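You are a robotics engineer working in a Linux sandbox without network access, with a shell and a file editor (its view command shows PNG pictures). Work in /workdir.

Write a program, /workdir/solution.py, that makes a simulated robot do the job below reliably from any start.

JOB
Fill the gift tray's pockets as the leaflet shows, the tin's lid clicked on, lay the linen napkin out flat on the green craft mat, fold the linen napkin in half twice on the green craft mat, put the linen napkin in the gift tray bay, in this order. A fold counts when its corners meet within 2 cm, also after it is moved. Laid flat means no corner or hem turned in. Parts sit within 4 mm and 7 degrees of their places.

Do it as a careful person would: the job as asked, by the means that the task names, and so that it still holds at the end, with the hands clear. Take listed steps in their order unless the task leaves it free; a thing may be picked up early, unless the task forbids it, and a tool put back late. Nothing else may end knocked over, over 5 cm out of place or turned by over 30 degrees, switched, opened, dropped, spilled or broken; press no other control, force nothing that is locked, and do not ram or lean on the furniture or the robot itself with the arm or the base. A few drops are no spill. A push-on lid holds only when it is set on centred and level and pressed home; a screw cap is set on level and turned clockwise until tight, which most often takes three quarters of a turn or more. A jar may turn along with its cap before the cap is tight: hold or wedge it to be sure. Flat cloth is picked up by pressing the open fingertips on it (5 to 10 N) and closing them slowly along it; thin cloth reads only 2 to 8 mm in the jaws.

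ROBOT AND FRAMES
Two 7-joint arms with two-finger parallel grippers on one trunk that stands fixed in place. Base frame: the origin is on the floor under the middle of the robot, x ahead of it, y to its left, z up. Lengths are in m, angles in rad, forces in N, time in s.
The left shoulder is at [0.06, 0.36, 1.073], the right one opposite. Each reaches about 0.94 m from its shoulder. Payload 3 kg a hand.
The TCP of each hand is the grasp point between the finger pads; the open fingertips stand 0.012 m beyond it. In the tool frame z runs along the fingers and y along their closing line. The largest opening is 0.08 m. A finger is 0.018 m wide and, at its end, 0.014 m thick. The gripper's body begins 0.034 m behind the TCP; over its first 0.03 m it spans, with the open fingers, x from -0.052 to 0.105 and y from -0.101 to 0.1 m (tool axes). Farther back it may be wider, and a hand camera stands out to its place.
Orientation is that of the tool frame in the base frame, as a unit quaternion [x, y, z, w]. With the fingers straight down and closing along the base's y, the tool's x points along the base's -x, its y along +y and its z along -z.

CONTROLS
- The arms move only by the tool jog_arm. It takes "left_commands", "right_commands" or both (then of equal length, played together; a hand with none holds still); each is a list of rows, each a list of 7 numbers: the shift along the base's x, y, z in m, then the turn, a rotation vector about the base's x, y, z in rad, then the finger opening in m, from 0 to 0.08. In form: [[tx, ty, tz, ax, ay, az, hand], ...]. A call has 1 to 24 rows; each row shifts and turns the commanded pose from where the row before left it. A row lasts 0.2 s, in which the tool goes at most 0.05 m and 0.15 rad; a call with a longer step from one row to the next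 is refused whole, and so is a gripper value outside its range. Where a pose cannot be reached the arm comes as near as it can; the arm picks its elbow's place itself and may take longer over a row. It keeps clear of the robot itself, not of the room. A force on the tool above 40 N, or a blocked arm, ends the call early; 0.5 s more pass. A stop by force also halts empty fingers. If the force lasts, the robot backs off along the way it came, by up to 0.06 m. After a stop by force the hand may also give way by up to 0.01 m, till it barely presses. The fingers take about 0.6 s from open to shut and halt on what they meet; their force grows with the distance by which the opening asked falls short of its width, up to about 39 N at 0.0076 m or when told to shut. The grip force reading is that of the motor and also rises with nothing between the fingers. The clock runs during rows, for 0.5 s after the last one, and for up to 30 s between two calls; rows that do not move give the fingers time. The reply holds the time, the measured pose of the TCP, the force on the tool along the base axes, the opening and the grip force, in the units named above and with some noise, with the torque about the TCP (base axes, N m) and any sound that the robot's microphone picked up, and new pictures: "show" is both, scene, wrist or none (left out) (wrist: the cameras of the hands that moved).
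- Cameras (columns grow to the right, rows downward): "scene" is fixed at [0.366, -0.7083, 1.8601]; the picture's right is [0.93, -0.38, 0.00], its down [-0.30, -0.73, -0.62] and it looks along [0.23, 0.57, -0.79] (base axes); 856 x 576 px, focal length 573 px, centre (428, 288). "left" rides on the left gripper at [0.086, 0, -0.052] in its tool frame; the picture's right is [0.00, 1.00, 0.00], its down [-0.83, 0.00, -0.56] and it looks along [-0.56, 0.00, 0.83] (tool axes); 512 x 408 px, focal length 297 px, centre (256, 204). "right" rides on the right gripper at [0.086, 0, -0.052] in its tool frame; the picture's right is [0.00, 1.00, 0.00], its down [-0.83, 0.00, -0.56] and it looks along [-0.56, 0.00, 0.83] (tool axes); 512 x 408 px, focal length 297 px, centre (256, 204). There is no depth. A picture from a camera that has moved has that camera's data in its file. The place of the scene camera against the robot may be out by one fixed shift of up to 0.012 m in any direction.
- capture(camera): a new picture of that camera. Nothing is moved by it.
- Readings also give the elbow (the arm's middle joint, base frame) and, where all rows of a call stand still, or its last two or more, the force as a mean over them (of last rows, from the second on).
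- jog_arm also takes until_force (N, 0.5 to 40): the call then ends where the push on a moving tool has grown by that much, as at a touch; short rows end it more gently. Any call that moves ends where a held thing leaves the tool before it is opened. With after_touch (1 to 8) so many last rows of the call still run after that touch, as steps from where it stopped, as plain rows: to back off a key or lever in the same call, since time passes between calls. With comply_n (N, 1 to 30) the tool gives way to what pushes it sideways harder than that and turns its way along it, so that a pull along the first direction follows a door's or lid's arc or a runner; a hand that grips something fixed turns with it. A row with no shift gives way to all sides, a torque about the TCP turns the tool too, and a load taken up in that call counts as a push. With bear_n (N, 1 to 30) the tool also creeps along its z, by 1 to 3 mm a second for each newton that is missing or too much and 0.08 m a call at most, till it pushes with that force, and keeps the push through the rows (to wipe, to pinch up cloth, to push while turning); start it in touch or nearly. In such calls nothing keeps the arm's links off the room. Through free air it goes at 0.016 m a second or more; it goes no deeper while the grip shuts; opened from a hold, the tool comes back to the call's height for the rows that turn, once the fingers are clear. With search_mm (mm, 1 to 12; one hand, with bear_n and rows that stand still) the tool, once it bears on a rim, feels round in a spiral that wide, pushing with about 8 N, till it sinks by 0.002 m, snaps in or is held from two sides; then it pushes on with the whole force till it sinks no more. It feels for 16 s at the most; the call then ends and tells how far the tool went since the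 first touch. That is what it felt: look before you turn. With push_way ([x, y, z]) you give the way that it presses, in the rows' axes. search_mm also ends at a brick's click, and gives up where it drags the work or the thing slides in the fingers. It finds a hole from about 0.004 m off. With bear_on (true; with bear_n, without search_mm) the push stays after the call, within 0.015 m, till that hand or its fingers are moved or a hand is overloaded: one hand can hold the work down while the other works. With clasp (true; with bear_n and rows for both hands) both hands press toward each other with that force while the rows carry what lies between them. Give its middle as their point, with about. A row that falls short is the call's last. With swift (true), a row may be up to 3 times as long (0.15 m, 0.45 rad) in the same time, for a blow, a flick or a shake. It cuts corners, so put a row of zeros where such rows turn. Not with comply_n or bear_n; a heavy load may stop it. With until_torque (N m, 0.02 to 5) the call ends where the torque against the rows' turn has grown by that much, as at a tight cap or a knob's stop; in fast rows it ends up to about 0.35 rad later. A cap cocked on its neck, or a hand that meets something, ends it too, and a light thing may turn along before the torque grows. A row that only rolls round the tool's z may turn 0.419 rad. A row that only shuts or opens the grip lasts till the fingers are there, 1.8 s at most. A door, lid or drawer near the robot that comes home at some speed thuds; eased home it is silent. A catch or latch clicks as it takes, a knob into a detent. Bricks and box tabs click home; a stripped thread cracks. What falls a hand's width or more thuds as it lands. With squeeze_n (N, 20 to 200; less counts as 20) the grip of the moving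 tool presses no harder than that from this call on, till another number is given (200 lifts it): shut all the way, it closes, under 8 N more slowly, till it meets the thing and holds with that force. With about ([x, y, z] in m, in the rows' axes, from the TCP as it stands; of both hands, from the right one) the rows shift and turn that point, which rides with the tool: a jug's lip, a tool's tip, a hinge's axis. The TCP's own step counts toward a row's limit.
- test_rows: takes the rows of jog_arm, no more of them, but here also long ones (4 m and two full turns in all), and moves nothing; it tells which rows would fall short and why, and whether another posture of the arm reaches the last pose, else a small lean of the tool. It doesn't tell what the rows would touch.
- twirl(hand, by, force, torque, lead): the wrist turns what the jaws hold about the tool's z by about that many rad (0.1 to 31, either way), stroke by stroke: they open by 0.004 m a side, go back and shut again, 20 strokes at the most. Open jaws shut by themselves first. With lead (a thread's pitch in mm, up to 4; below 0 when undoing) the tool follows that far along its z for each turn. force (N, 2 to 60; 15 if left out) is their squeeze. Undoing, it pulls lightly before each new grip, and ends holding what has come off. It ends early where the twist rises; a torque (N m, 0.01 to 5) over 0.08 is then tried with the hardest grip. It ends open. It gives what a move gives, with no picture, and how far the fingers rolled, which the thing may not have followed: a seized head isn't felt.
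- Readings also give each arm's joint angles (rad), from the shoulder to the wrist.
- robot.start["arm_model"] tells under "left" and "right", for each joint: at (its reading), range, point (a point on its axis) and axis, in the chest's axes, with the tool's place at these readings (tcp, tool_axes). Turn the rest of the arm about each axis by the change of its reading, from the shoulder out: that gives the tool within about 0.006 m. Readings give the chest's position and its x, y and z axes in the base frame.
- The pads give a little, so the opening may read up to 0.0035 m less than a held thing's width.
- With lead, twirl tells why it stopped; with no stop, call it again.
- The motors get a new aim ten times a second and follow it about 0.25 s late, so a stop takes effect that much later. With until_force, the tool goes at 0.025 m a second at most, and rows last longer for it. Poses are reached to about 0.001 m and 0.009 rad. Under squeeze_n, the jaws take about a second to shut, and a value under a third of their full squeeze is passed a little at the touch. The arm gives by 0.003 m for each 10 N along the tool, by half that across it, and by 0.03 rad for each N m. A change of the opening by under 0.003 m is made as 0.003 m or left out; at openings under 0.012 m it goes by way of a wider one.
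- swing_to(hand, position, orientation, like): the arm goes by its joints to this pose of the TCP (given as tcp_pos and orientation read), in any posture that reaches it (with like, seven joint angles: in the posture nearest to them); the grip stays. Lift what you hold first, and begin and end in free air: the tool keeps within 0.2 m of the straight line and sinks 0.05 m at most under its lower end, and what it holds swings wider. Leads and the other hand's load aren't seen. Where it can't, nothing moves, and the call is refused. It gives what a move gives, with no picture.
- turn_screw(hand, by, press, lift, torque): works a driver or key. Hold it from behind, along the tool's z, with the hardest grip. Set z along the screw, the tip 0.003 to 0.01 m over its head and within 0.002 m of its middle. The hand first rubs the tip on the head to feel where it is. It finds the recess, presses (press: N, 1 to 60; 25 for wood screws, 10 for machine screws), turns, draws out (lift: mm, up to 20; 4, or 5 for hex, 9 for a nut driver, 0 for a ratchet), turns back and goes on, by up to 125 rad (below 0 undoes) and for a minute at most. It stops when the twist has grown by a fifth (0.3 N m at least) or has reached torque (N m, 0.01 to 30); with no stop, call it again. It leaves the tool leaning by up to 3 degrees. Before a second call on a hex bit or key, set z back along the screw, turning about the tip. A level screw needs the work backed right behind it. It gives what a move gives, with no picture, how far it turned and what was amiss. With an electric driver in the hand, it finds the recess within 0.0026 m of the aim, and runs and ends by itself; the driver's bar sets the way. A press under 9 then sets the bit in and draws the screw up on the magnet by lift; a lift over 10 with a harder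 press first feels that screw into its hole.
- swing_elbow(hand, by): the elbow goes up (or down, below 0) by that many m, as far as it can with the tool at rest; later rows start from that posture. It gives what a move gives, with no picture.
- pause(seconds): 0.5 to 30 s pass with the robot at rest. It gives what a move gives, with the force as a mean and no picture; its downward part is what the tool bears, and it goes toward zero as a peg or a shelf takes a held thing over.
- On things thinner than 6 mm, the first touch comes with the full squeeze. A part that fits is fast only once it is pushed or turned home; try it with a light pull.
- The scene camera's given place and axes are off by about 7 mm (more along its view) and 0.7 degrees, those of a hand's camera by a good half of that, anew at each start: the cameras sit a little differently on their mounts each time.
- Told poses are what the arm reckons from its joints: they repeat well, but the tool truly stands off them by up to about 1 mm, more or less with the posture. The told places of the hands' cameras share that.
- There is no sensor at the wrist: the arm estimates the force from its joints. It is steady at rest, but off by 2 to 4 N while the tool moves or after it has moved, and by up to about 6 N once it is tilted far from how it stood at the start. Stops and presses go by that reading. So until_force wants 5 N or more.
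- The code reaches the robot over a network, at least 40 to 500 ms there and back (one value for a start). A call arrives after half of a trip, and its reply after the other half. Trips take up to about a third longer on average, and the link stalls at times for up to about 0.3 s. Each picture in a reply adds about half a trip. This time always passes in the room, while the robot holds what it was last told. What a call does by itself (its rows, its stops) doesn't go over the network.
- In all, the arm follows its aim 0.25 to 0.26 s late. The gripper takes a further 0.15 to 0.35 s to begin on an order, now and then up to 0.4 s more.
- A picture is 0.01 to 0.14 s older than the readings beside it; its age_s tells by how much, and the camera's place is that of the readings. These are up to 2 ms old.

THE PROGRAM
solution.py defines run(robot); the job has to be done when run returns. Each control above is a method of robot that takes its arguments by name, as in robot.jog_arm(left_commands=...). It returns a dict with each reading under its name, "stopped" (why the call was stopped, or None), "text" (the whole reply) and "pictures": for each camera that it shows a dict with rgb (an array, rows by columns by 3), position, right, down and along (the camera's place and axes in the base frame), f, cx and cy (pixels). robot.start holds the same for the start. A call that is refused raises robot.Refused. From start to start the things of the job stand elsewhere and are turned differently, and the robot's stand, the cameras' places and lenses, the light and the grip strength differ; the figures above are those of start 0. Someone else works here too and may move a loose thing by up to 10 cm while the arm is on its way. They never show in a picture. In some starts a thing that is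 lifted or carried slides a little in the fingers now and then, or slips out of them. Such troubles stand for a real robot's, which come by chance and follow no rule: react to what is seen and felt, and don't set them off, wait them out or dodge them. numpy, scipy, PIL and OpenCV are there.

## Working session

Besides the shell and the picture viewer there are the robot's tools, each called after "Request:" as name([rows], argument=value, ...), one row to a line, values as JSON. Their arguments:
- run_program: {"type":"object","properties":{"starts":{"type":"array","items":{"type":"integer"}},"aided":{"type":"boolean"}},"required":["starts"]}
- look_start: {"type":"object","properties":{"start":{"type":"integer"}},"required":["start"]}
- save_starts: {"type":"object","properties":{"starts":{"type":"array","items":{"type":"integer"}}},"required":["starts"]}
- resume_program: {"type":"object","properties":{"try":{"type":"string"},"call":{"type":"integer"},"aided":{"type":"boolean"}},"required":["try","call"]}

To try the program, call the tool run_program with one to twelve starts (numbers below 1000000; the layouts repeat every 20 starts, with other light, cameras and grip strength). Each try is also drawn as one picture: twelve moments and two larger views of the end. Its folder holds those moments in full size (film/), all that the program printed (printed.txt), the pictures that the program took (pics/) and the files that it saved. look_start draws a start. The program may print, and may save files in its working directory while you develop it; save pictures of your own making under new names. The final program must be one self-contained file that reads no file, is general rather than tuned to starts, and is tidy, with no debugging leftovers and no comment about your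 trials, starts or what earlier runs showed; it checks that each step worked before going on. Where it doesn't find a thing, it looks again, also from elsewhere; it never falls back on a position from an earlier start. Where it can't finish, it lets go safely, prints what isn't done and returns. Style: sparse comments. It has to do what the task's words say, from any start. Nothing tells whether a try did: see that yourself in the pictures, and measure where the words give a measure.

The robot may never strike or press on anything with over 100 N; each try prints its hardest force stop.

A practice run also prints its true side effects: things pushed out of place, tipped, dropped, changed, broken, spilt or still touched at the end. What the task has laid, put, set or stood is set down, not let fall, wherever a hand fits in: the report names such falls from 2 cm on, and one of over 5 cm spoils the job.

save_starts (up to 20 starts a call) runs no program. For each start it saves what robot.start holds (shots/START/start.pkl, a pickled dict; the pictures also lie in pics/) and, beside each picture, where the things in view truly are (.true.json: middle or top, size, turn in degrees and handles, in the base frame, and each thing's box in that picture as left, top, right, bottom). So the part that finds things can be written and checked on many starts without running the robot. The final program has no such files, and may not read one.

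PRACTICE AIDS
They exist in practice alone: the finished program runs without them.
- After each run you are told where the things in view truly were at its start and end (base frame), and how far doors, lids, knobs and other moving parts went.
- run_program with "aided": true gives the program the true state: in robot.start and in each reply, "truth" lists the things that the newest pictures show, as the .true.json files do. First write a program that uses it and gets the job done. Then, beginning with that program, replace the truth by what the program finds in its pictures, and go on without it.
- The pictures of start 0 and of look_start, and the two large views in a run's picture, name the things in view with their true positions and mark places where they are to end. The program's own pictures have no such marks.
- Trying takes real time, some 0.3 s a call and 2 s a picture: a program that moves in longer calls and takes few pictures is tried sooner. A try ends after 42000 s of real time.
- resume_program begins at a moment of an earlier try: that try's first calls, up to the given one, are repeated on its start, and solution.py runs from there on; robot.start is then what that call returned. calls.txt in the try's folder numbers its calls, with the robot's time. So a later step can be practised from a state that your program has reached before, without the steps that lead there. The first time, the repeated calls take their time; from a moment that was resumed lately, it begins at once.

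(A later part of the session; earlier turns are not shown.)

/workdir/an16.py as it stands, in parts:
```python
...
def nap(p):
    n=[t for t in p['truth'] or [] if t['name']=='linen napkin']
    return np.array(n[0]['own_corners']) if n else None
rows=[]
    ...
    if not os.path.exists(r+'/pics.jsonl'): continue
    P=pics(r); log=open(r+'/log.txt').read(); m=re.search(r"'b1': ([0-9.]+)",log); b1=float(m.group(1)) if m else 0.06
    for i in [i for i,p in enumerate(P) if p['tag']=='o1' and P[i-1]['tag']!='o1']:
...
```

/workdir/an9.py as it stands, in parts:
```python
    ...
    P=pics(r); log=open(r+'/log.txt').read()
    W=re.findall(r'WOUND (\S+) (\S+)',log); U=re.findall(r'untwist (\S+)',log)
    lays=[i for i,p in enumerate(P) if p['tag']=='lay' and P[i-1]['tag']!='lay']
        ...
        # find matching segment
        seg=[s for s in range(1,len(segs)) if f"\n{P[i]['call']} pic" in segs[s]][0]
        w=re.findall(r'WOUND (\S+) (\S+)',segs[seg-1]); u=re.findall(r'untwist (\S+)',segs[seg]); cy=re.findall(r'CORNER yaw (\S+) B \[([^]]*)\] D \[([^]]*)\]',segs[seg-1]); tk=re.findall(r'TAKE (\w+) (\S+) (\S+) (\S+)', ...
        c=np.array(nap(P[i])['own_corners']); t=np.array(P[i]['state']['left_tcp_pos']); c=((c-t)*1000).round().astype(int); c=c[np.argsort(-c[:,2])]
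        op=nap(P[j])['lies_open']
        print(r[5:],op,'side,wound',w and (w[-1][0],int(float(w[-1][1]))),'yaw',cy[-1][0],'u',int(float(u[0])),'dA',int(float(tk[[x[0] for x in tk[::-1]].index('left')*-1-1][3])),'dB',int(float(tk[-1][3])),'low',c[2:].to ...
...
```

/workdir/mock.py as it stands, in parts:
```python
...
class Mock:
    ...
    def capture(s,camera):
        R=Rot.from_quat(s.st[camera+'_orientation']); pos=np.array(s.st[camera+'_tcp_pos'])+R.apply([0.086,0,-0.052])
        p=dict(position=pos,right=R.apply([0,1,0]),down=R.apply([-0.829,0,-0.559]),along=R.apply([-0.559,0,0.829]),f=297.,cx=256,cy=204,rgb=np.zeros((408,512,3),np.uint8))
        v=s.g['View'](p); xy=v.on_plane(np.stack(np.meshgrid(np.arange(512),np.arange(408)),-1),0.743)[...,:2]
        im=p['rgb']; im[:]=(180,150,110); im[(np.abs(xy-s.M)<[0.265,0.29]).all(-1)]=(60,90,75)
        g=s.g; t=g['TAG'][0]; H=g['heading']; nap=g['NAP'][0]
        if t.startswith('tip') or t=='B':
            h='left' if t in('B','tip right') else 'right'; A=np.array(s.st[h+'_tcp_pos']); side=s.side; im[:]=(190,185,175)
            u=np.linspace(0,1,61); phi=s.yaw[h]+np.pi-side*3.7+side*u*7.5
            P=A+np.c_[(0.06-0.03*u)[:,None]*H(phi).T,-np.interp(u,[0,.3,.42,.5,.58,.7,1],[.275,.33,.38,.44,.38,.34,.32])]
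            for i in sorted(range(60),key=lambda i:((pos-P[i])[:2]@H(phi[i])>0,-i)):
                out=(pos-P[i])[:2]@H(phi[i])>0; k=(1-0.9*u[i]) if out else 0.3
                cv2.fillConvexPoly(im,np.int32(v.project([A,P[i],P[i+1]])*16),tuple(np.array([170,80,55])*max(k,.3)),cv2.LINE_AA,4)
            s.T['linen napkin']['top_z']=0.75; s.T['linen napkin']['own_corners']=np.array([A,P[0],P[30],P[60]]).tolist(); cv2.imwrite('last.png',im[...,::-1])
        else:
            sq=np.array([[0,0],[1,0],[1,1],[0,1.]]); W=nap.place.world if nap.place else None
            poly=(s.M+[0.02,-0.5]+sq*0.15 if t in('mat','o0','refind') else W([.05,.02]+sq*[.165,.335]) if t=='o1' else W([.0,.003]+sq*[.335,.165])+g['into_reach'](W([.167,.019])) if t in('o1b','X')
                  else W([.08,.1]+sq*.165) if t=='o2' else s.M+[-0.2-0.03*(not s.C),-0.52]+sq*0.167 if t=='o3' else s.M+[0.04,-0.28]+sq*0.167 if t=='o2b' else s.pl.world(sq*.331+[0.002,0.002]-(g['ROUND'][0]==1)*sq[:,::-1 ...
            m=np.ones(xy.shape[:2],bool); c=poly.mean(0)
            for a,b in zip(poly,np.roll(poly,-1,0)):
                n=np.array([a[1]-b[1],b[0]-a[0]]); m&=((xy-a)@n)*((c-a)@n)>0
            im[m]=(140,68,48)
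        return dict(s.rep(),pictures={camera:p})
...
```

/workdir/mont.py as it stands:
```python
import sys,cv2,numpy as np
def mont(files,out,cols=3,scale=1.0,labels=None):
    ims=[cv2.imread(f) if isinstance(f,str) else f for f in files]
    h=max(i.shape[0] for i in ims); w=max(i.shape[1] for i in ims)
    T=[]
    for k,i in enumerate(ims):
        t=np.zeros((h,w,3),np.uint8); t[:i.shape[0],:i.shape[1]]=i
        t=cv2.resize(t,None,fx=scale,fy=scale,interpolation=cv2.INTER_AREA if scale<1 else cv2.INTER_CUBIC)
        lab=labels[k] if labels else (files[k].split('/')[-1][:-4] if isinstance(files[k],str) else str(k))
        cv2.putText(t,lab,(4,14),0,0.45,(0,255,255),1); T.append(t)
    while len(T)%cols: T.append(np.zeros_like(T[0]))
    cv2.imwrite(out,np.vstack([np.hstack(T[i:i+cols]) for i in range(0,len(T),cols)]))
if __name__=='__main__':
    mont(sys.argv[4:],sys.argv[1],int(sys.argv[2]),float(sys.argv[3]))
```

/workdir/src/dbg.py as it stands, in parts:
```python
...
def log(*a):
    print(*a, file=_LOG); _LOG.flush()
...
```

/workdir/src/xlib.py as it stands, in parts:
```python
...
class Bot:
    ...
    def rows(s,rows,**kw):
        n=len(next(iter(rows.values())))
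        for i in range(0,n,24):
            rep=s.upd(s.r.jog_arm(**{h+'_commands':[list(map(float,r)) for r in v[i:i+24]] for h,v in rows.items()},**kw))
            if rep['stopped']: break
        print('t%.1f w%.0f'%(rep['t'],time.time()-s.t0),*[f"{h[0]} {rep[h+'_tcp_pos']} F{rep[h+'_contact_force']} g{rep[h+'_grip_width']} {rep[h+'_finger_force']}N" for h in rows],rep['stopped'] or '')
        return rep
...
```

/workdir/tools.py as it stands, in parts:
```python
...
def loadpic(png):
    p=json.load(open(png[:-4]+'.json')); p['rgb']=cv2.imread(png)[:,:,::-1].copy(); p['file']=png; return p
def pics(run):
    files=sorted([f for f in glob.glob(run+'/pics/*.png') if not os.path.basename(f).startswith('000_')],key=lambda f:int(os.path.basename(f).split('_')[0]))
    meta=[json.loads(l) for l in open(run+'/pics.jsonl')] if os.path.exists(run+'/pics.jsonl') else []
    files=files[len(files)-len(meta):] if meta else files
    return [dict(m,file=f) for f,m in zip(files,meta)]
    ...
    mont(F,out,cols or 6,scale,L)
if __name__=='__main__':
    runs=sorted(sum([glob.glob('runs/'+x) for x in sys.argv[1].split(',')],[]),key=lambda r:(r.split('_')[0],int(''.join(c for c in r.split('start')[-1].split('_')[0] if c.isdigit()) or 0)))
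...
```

View /workdir/v/a.png

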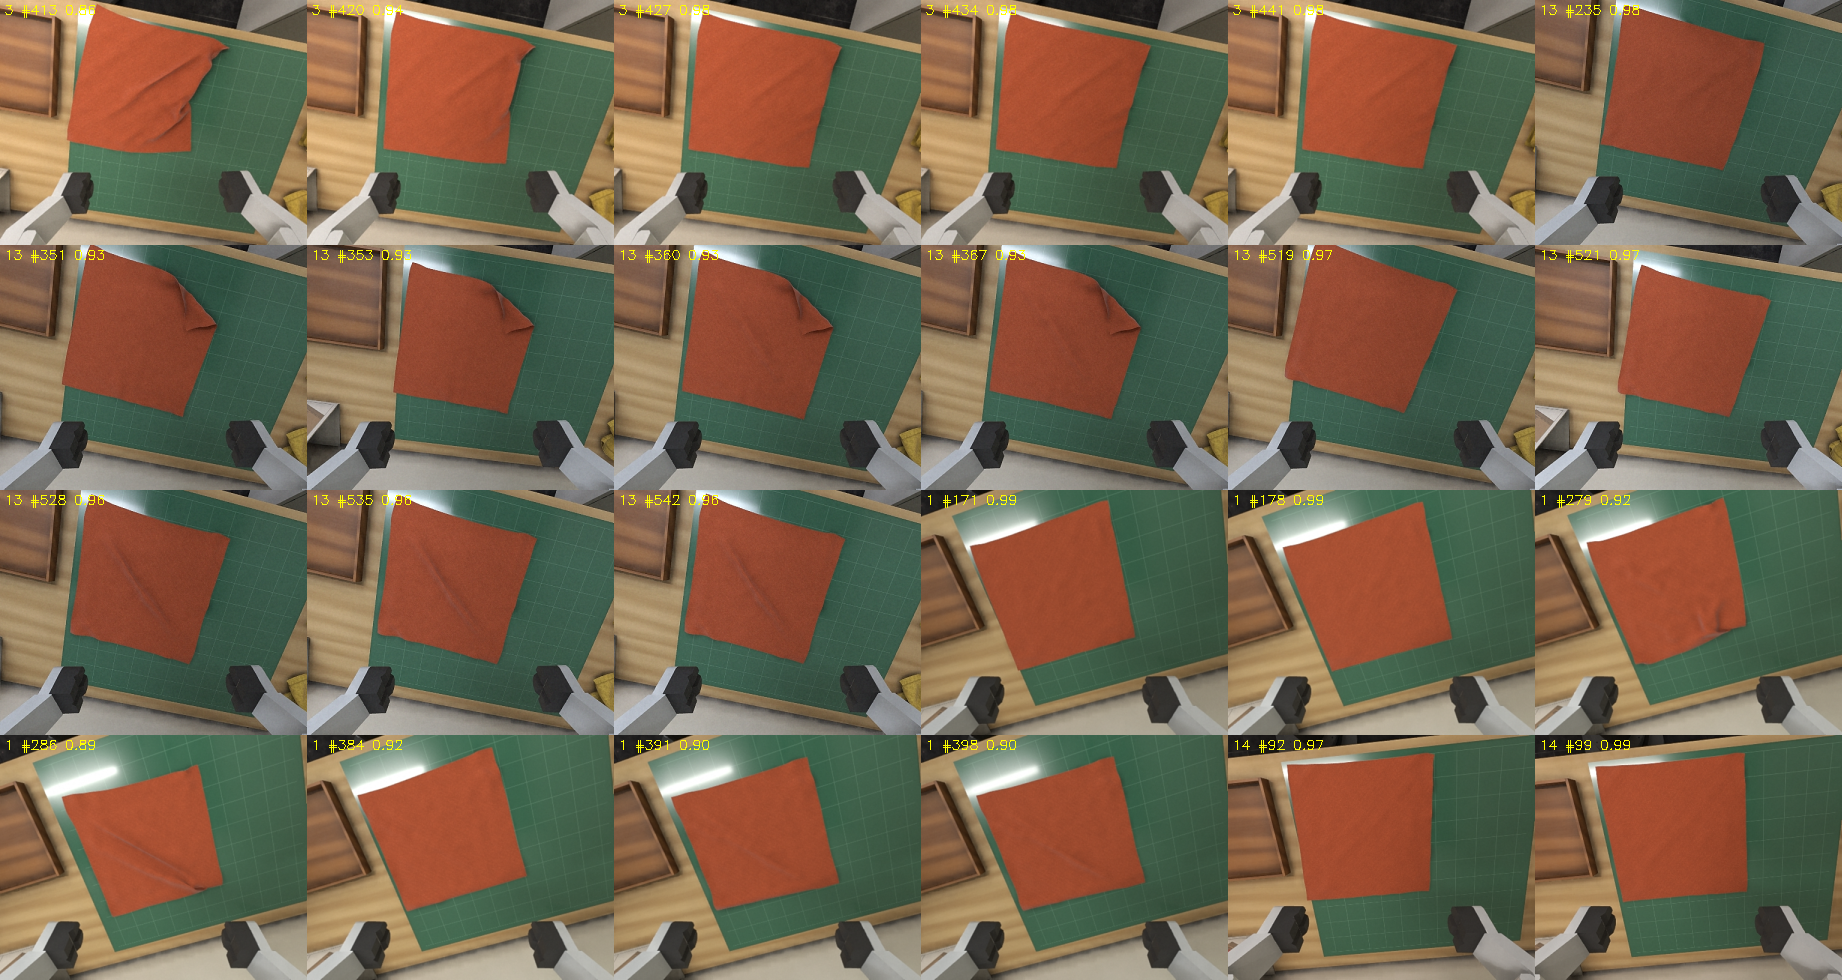

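```bash
cd /workdir && cat > an17.py <<'E'
from tools import *
import re,sys
def nap(p):
    n=[t for t in p['truth'] or [] if t['name']=='linen napkin']
    return n[0] if n else None
def cases(pat='03[5-8]*'):
    out=[]
    for r in sorted(glob.glob('runs/'+pat)):
        P=pics(r); log=open(r+'/log.txt').read(); segs=log.split('## lay')
        for k,i in enumerate([i for i,p in enumerate(P) if p['tag']=='lay' and P[i-1]['tag']!='lay']):
            j=next((j for j in range(i,len(P)) if P[j]['tag'] in('o','o0')),None)
            if j is None or nap(P[i]) is None or nap(P[j]) is None: continue
            seg=[s for s in range(1,len(segs)) if f"\n{P[i]['call']} pic" in segs[s]][0]
            w=re.findall(r'WOUND (\S+) (\S+)',segs[seg-1]); tk=re.findall(r'TAKE (\w+) (\S+) (\S+) (\S+)',segs[seg-1]); u=float(re.findall(r'untwist (\S+)',segs[seg])[0])
            c=np.array(nap(P[i])['own_corners']); t=np.array(P[i]['state']['left_tcp_pos']); c=((c-t)*1000).round().astype(int); c=c[np.argsort(-c[:,2])]
            op=nap(P[j])['lies_open']; lo=c[2:]
            kind='good' if op>0.81 else 'double' if lo[0,2]>-40 else 'twist' if lo[:,1].max()>-185 else 'roll'
            n=2 if r[5:8]<'038' else 1
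            out.append(dict(name=r[5:].replace('start','')+'abcdef'[k],kind=kind,open=op,sights=P[i-n-3:i-n],take=P[i-n:i],lay=P[i:j],w=w and (int(float(w[-1][0])),int(float(w[-1][1]))),width=float(tk[-1][2]),u=u,P=P,i=i,
                corner=re.findall(r'\ncorner (.*)',segs[seg-1])[-1],C=re.findall(r'CORNER (.*)',segs[seg-1])[-1]))
    return out
def mark(p):
    im=cv2.imread(p['file']); q=loadpic(p['file']); n=nap(p)
    if n:
        c=np.array(n['own_corners']); c=c[np.argsort(-c[:,2])]
        for k,x in zip('ABDC',c):
            d=x-np.array(q['position']); z=d@q['along']; u=(int(d@q['right']/z*q['f']+q['cx']),int(d@q['down']/z*q['f']+q['cy']))
            if z>0: cv2.circle(im,u,5,(0,255,255),1); cv2.putText(im,k,(u[0]+6,u[1]),0,0.5,(0,255,255),1)
    return im
if __name__=='__main__':
    C=[c for c in cases() if c['kind']==sys.argv[1]]; rows=[]
    for c in C[int(sys.argv[2]):int(sys.argv[3])]:
        print(c['name'],c['open'],c['w'],c['width'],c['C'])
        ims=[mark(p) for p in c['sights']+c['take'][:1]]; ims=[cv2.convertScaleAbs(im[40:380,126:386],alpha=1.5) for im in ims]; cv2.putText(ims[0],c['name'],(4,16),0,0.55,(255,0,0),2); rows.append(np.hstack(ims))
    if len(rows)%2: rows.append(rows[0]*0)
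    cv2.imwrite('v/a.png',np.vstack([np.hstack(rows[i:i+2]) for i in range(0,len(rows),2)]))
E
python3 an17.py roll 1 9
```

```text
036_5a 0.36 (1, 211) 0.0019 yaw -65.0 B [  -8.  -34. -286.] D [ -29.   -6. -328.] ('err', [3.0, -2.0, -1.0], 48, 1)
037_13b 0.76 (1, 118) 0.002 yaw -130.0 B [  13.  -35. -273.] D [ -23.  105. -280.] ('err', [-1.0, 2.0, 1.0], 52, 1)
037_3b 0.34 (-1, 99) 0.0019 yaw 5.0 B [   9.  -65. -284.] D [  17.   55. -321.] ('err', [4.0, 4.0, -0.0], 172, -1)
037_5a 0.19 (-1, 255) 0.0024 yaw -110.0 B [  39.  -30. -289.] D [  67.   79. -297.] ('err', [-1.0, 4.0, -0.0], 176, -1)
038_0a 0.37 (-1, 137) 0.002 yaw -28.0 B [10, -38, -286] D [-27, -15, -321] ('err', [2, 2, 0], 148, -1)
038_0b 0.28 (-1, 260) 0.0023 yaw -118.0 B [26, -17, -295] D [-6, 6, -316] ('err', [0, -1, -1], 132, -1)
038_10a 0.53 (-1, 195) 0.0023 yaw -65.0 B [19, -24, -294] D [27, -8, -317] ('err', [0, 2, 1], 180, -1)
038_3a 0.44 (-1, 91) 0.0022 yaw 5.0 B [5, -72, -280] D [4, 58, -320] ('err', [2, -2, 1], 136, -1)
```

View /workdir/v/a.png

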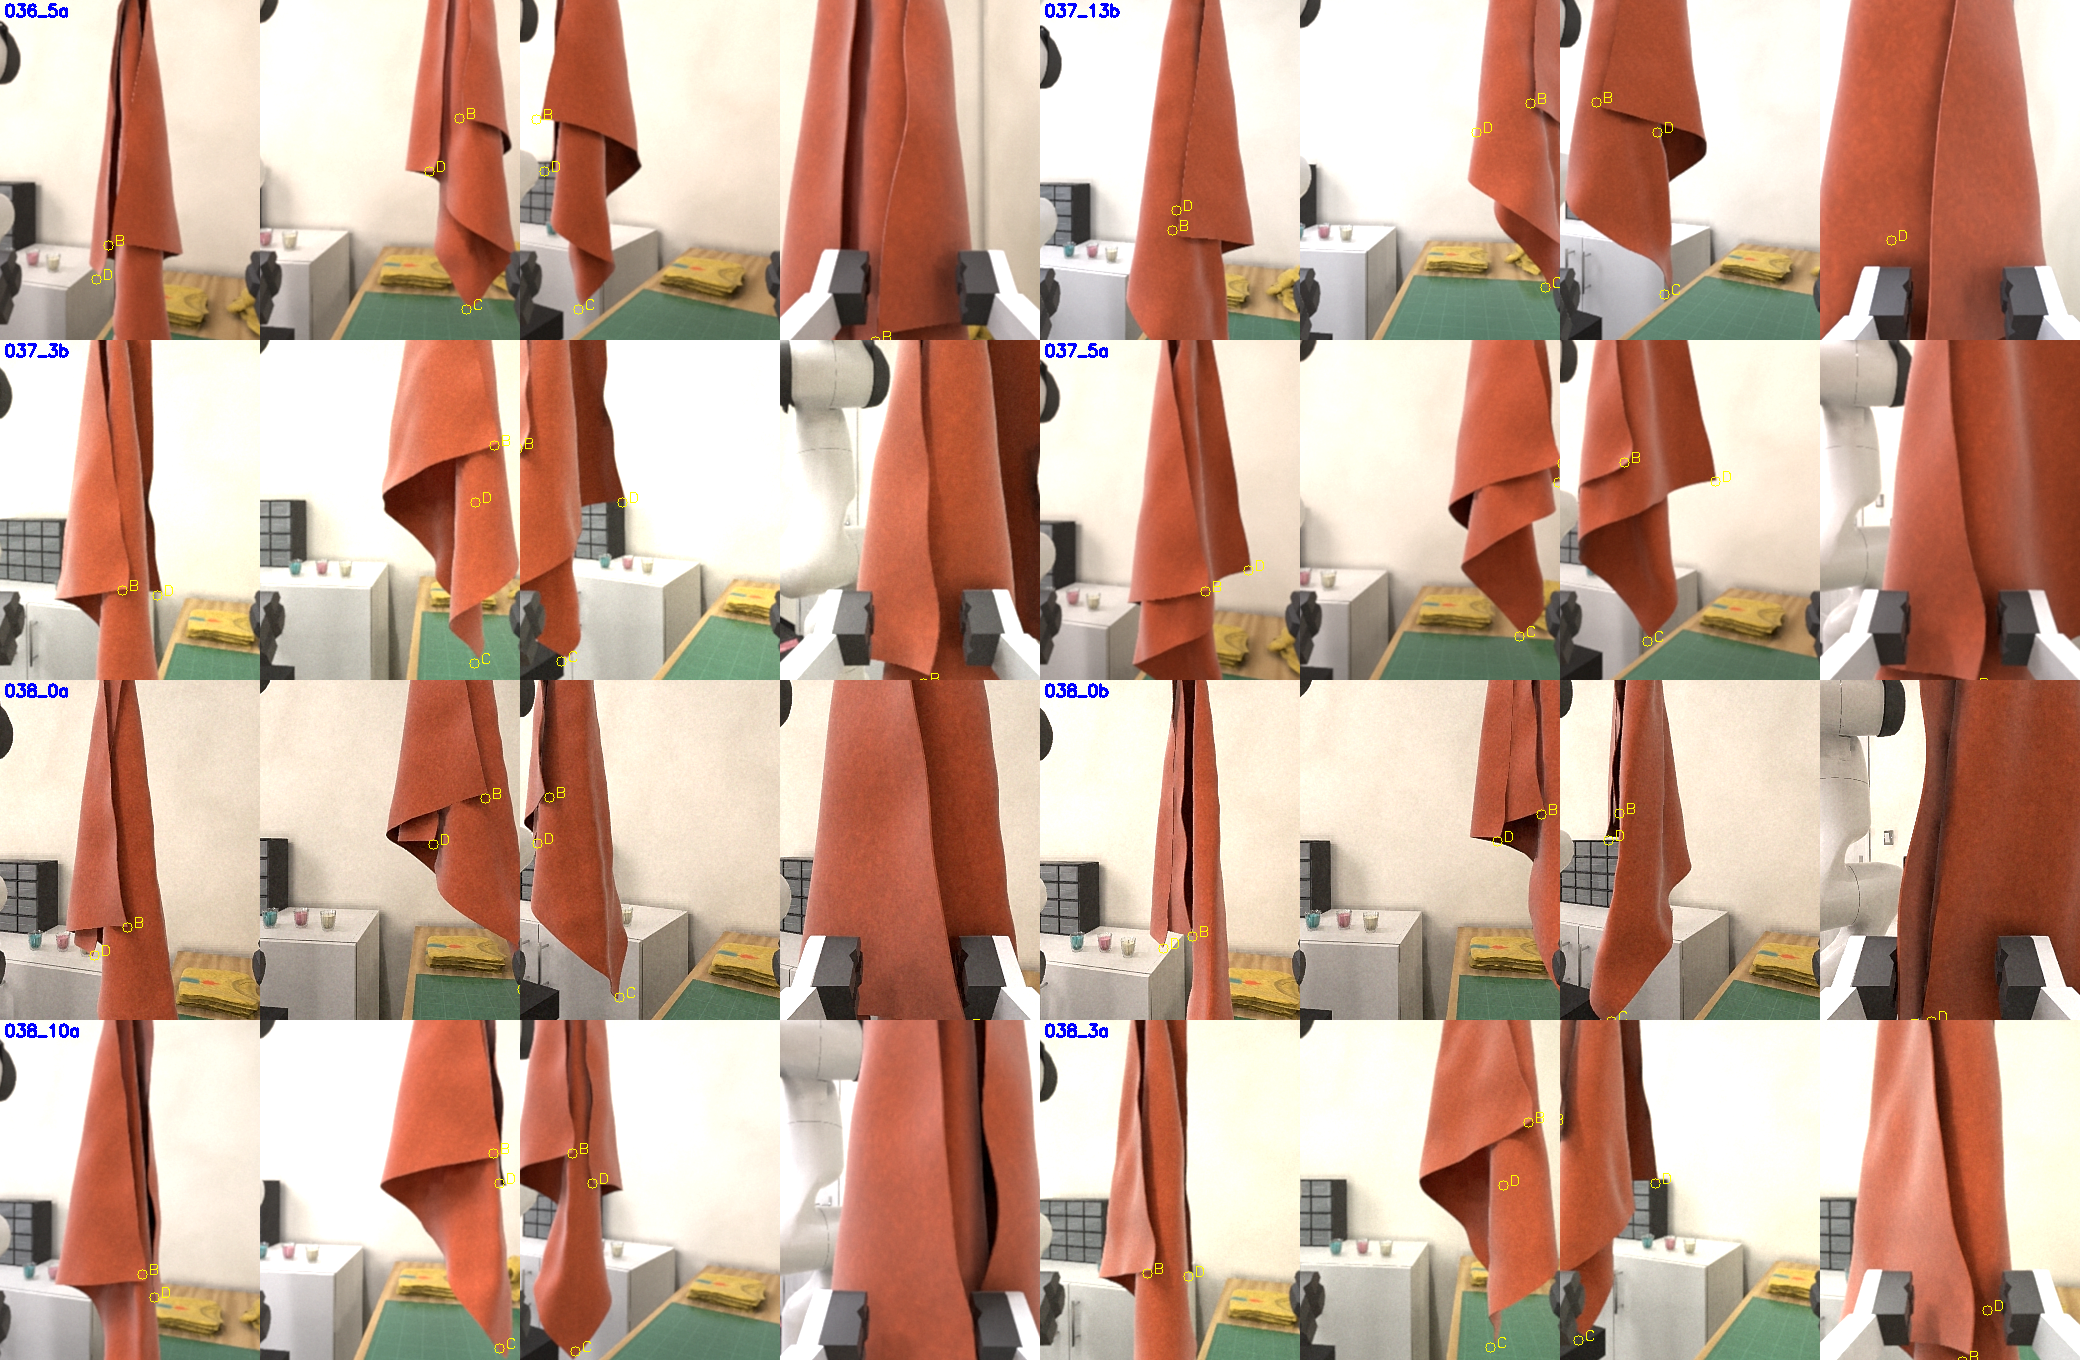

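```bash
cd /workdir; ls; wc -l src/*.py; cat b.sh
```

```text
__pycache__
an1.py
an10.py
an11.py
an12.py
an13.py
an14.py
an15.py
an16.py
an17.py
an2.py
an3.py
an4.py
an5.py
an6.py
an7.py
an8.py
an9.py
b.sh
kin.py
lg.sh
mock.py
mockdir
mont.py
pics
runs
shots
solution.py
src
start0
t_col.py
t_col2.py
t_cone.py
t_dbg.py
t_dim.py
t_dim2.py
t_flap.py
t_geo.py
t_kin.py
t_m.py
t_out.py
t_p.py
t_see.py
t_tip.py
tools.py
v
   615 src/cloth.py
   291 src/cloth_old.py
   383 src/cloth_v2.py
   436 src/cloth_v3.py
   471 src/cloth_v4.py
   478 src/cloth_v5.py
   515 src/cloth_v6.py
   532 src/cloth_v7.py
   283 src/core.py
    49 src/dbg.py
   112 src/see_air.py
   123 src/see_cloth.py
   147 src/see_cloth_v4.py
   116 src/see_cloth_v7.py
   198 src/see_tray.py
   321 src/tray.py
    46 src/x0.py
    23 src/x1.py
    64 src/x10.py
    25 src/x11.py
    23 src/x12.py
    51 src/x13.py
    13 src/x14.py
    21 src/x15.py
    16 src/x16.py
    70 src/x17.py
    30 src/x18.py
    12 src/x19.py
    49 src/x2.py
     4 src/x20.py
    77 src/x21.py
     6 src/x22.py
     6 src/x23.py
    30 src/x24.py
     4 src/x25.py
   105 src/x3.py
    34 src/x4.py
    25 src/x5.py
     7 src/x6.py
    57 src/x7.py
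    44 src/x8.py
    37 src/x9.py
    52 src/xc.py
    61 src/xlib.py
    92 src/xlib2.py
    66 src/xlib3.py
    54 src/xlib4.py
  6274 total
#!/bin/bash
cd /workdir/src; cat core.py see_cloth.py see_air.py see_tray.py tray.py cloth.py dbg.py xlib4.py $1.py > ../solution.py; python3 -m py_compile ../solution.py
```

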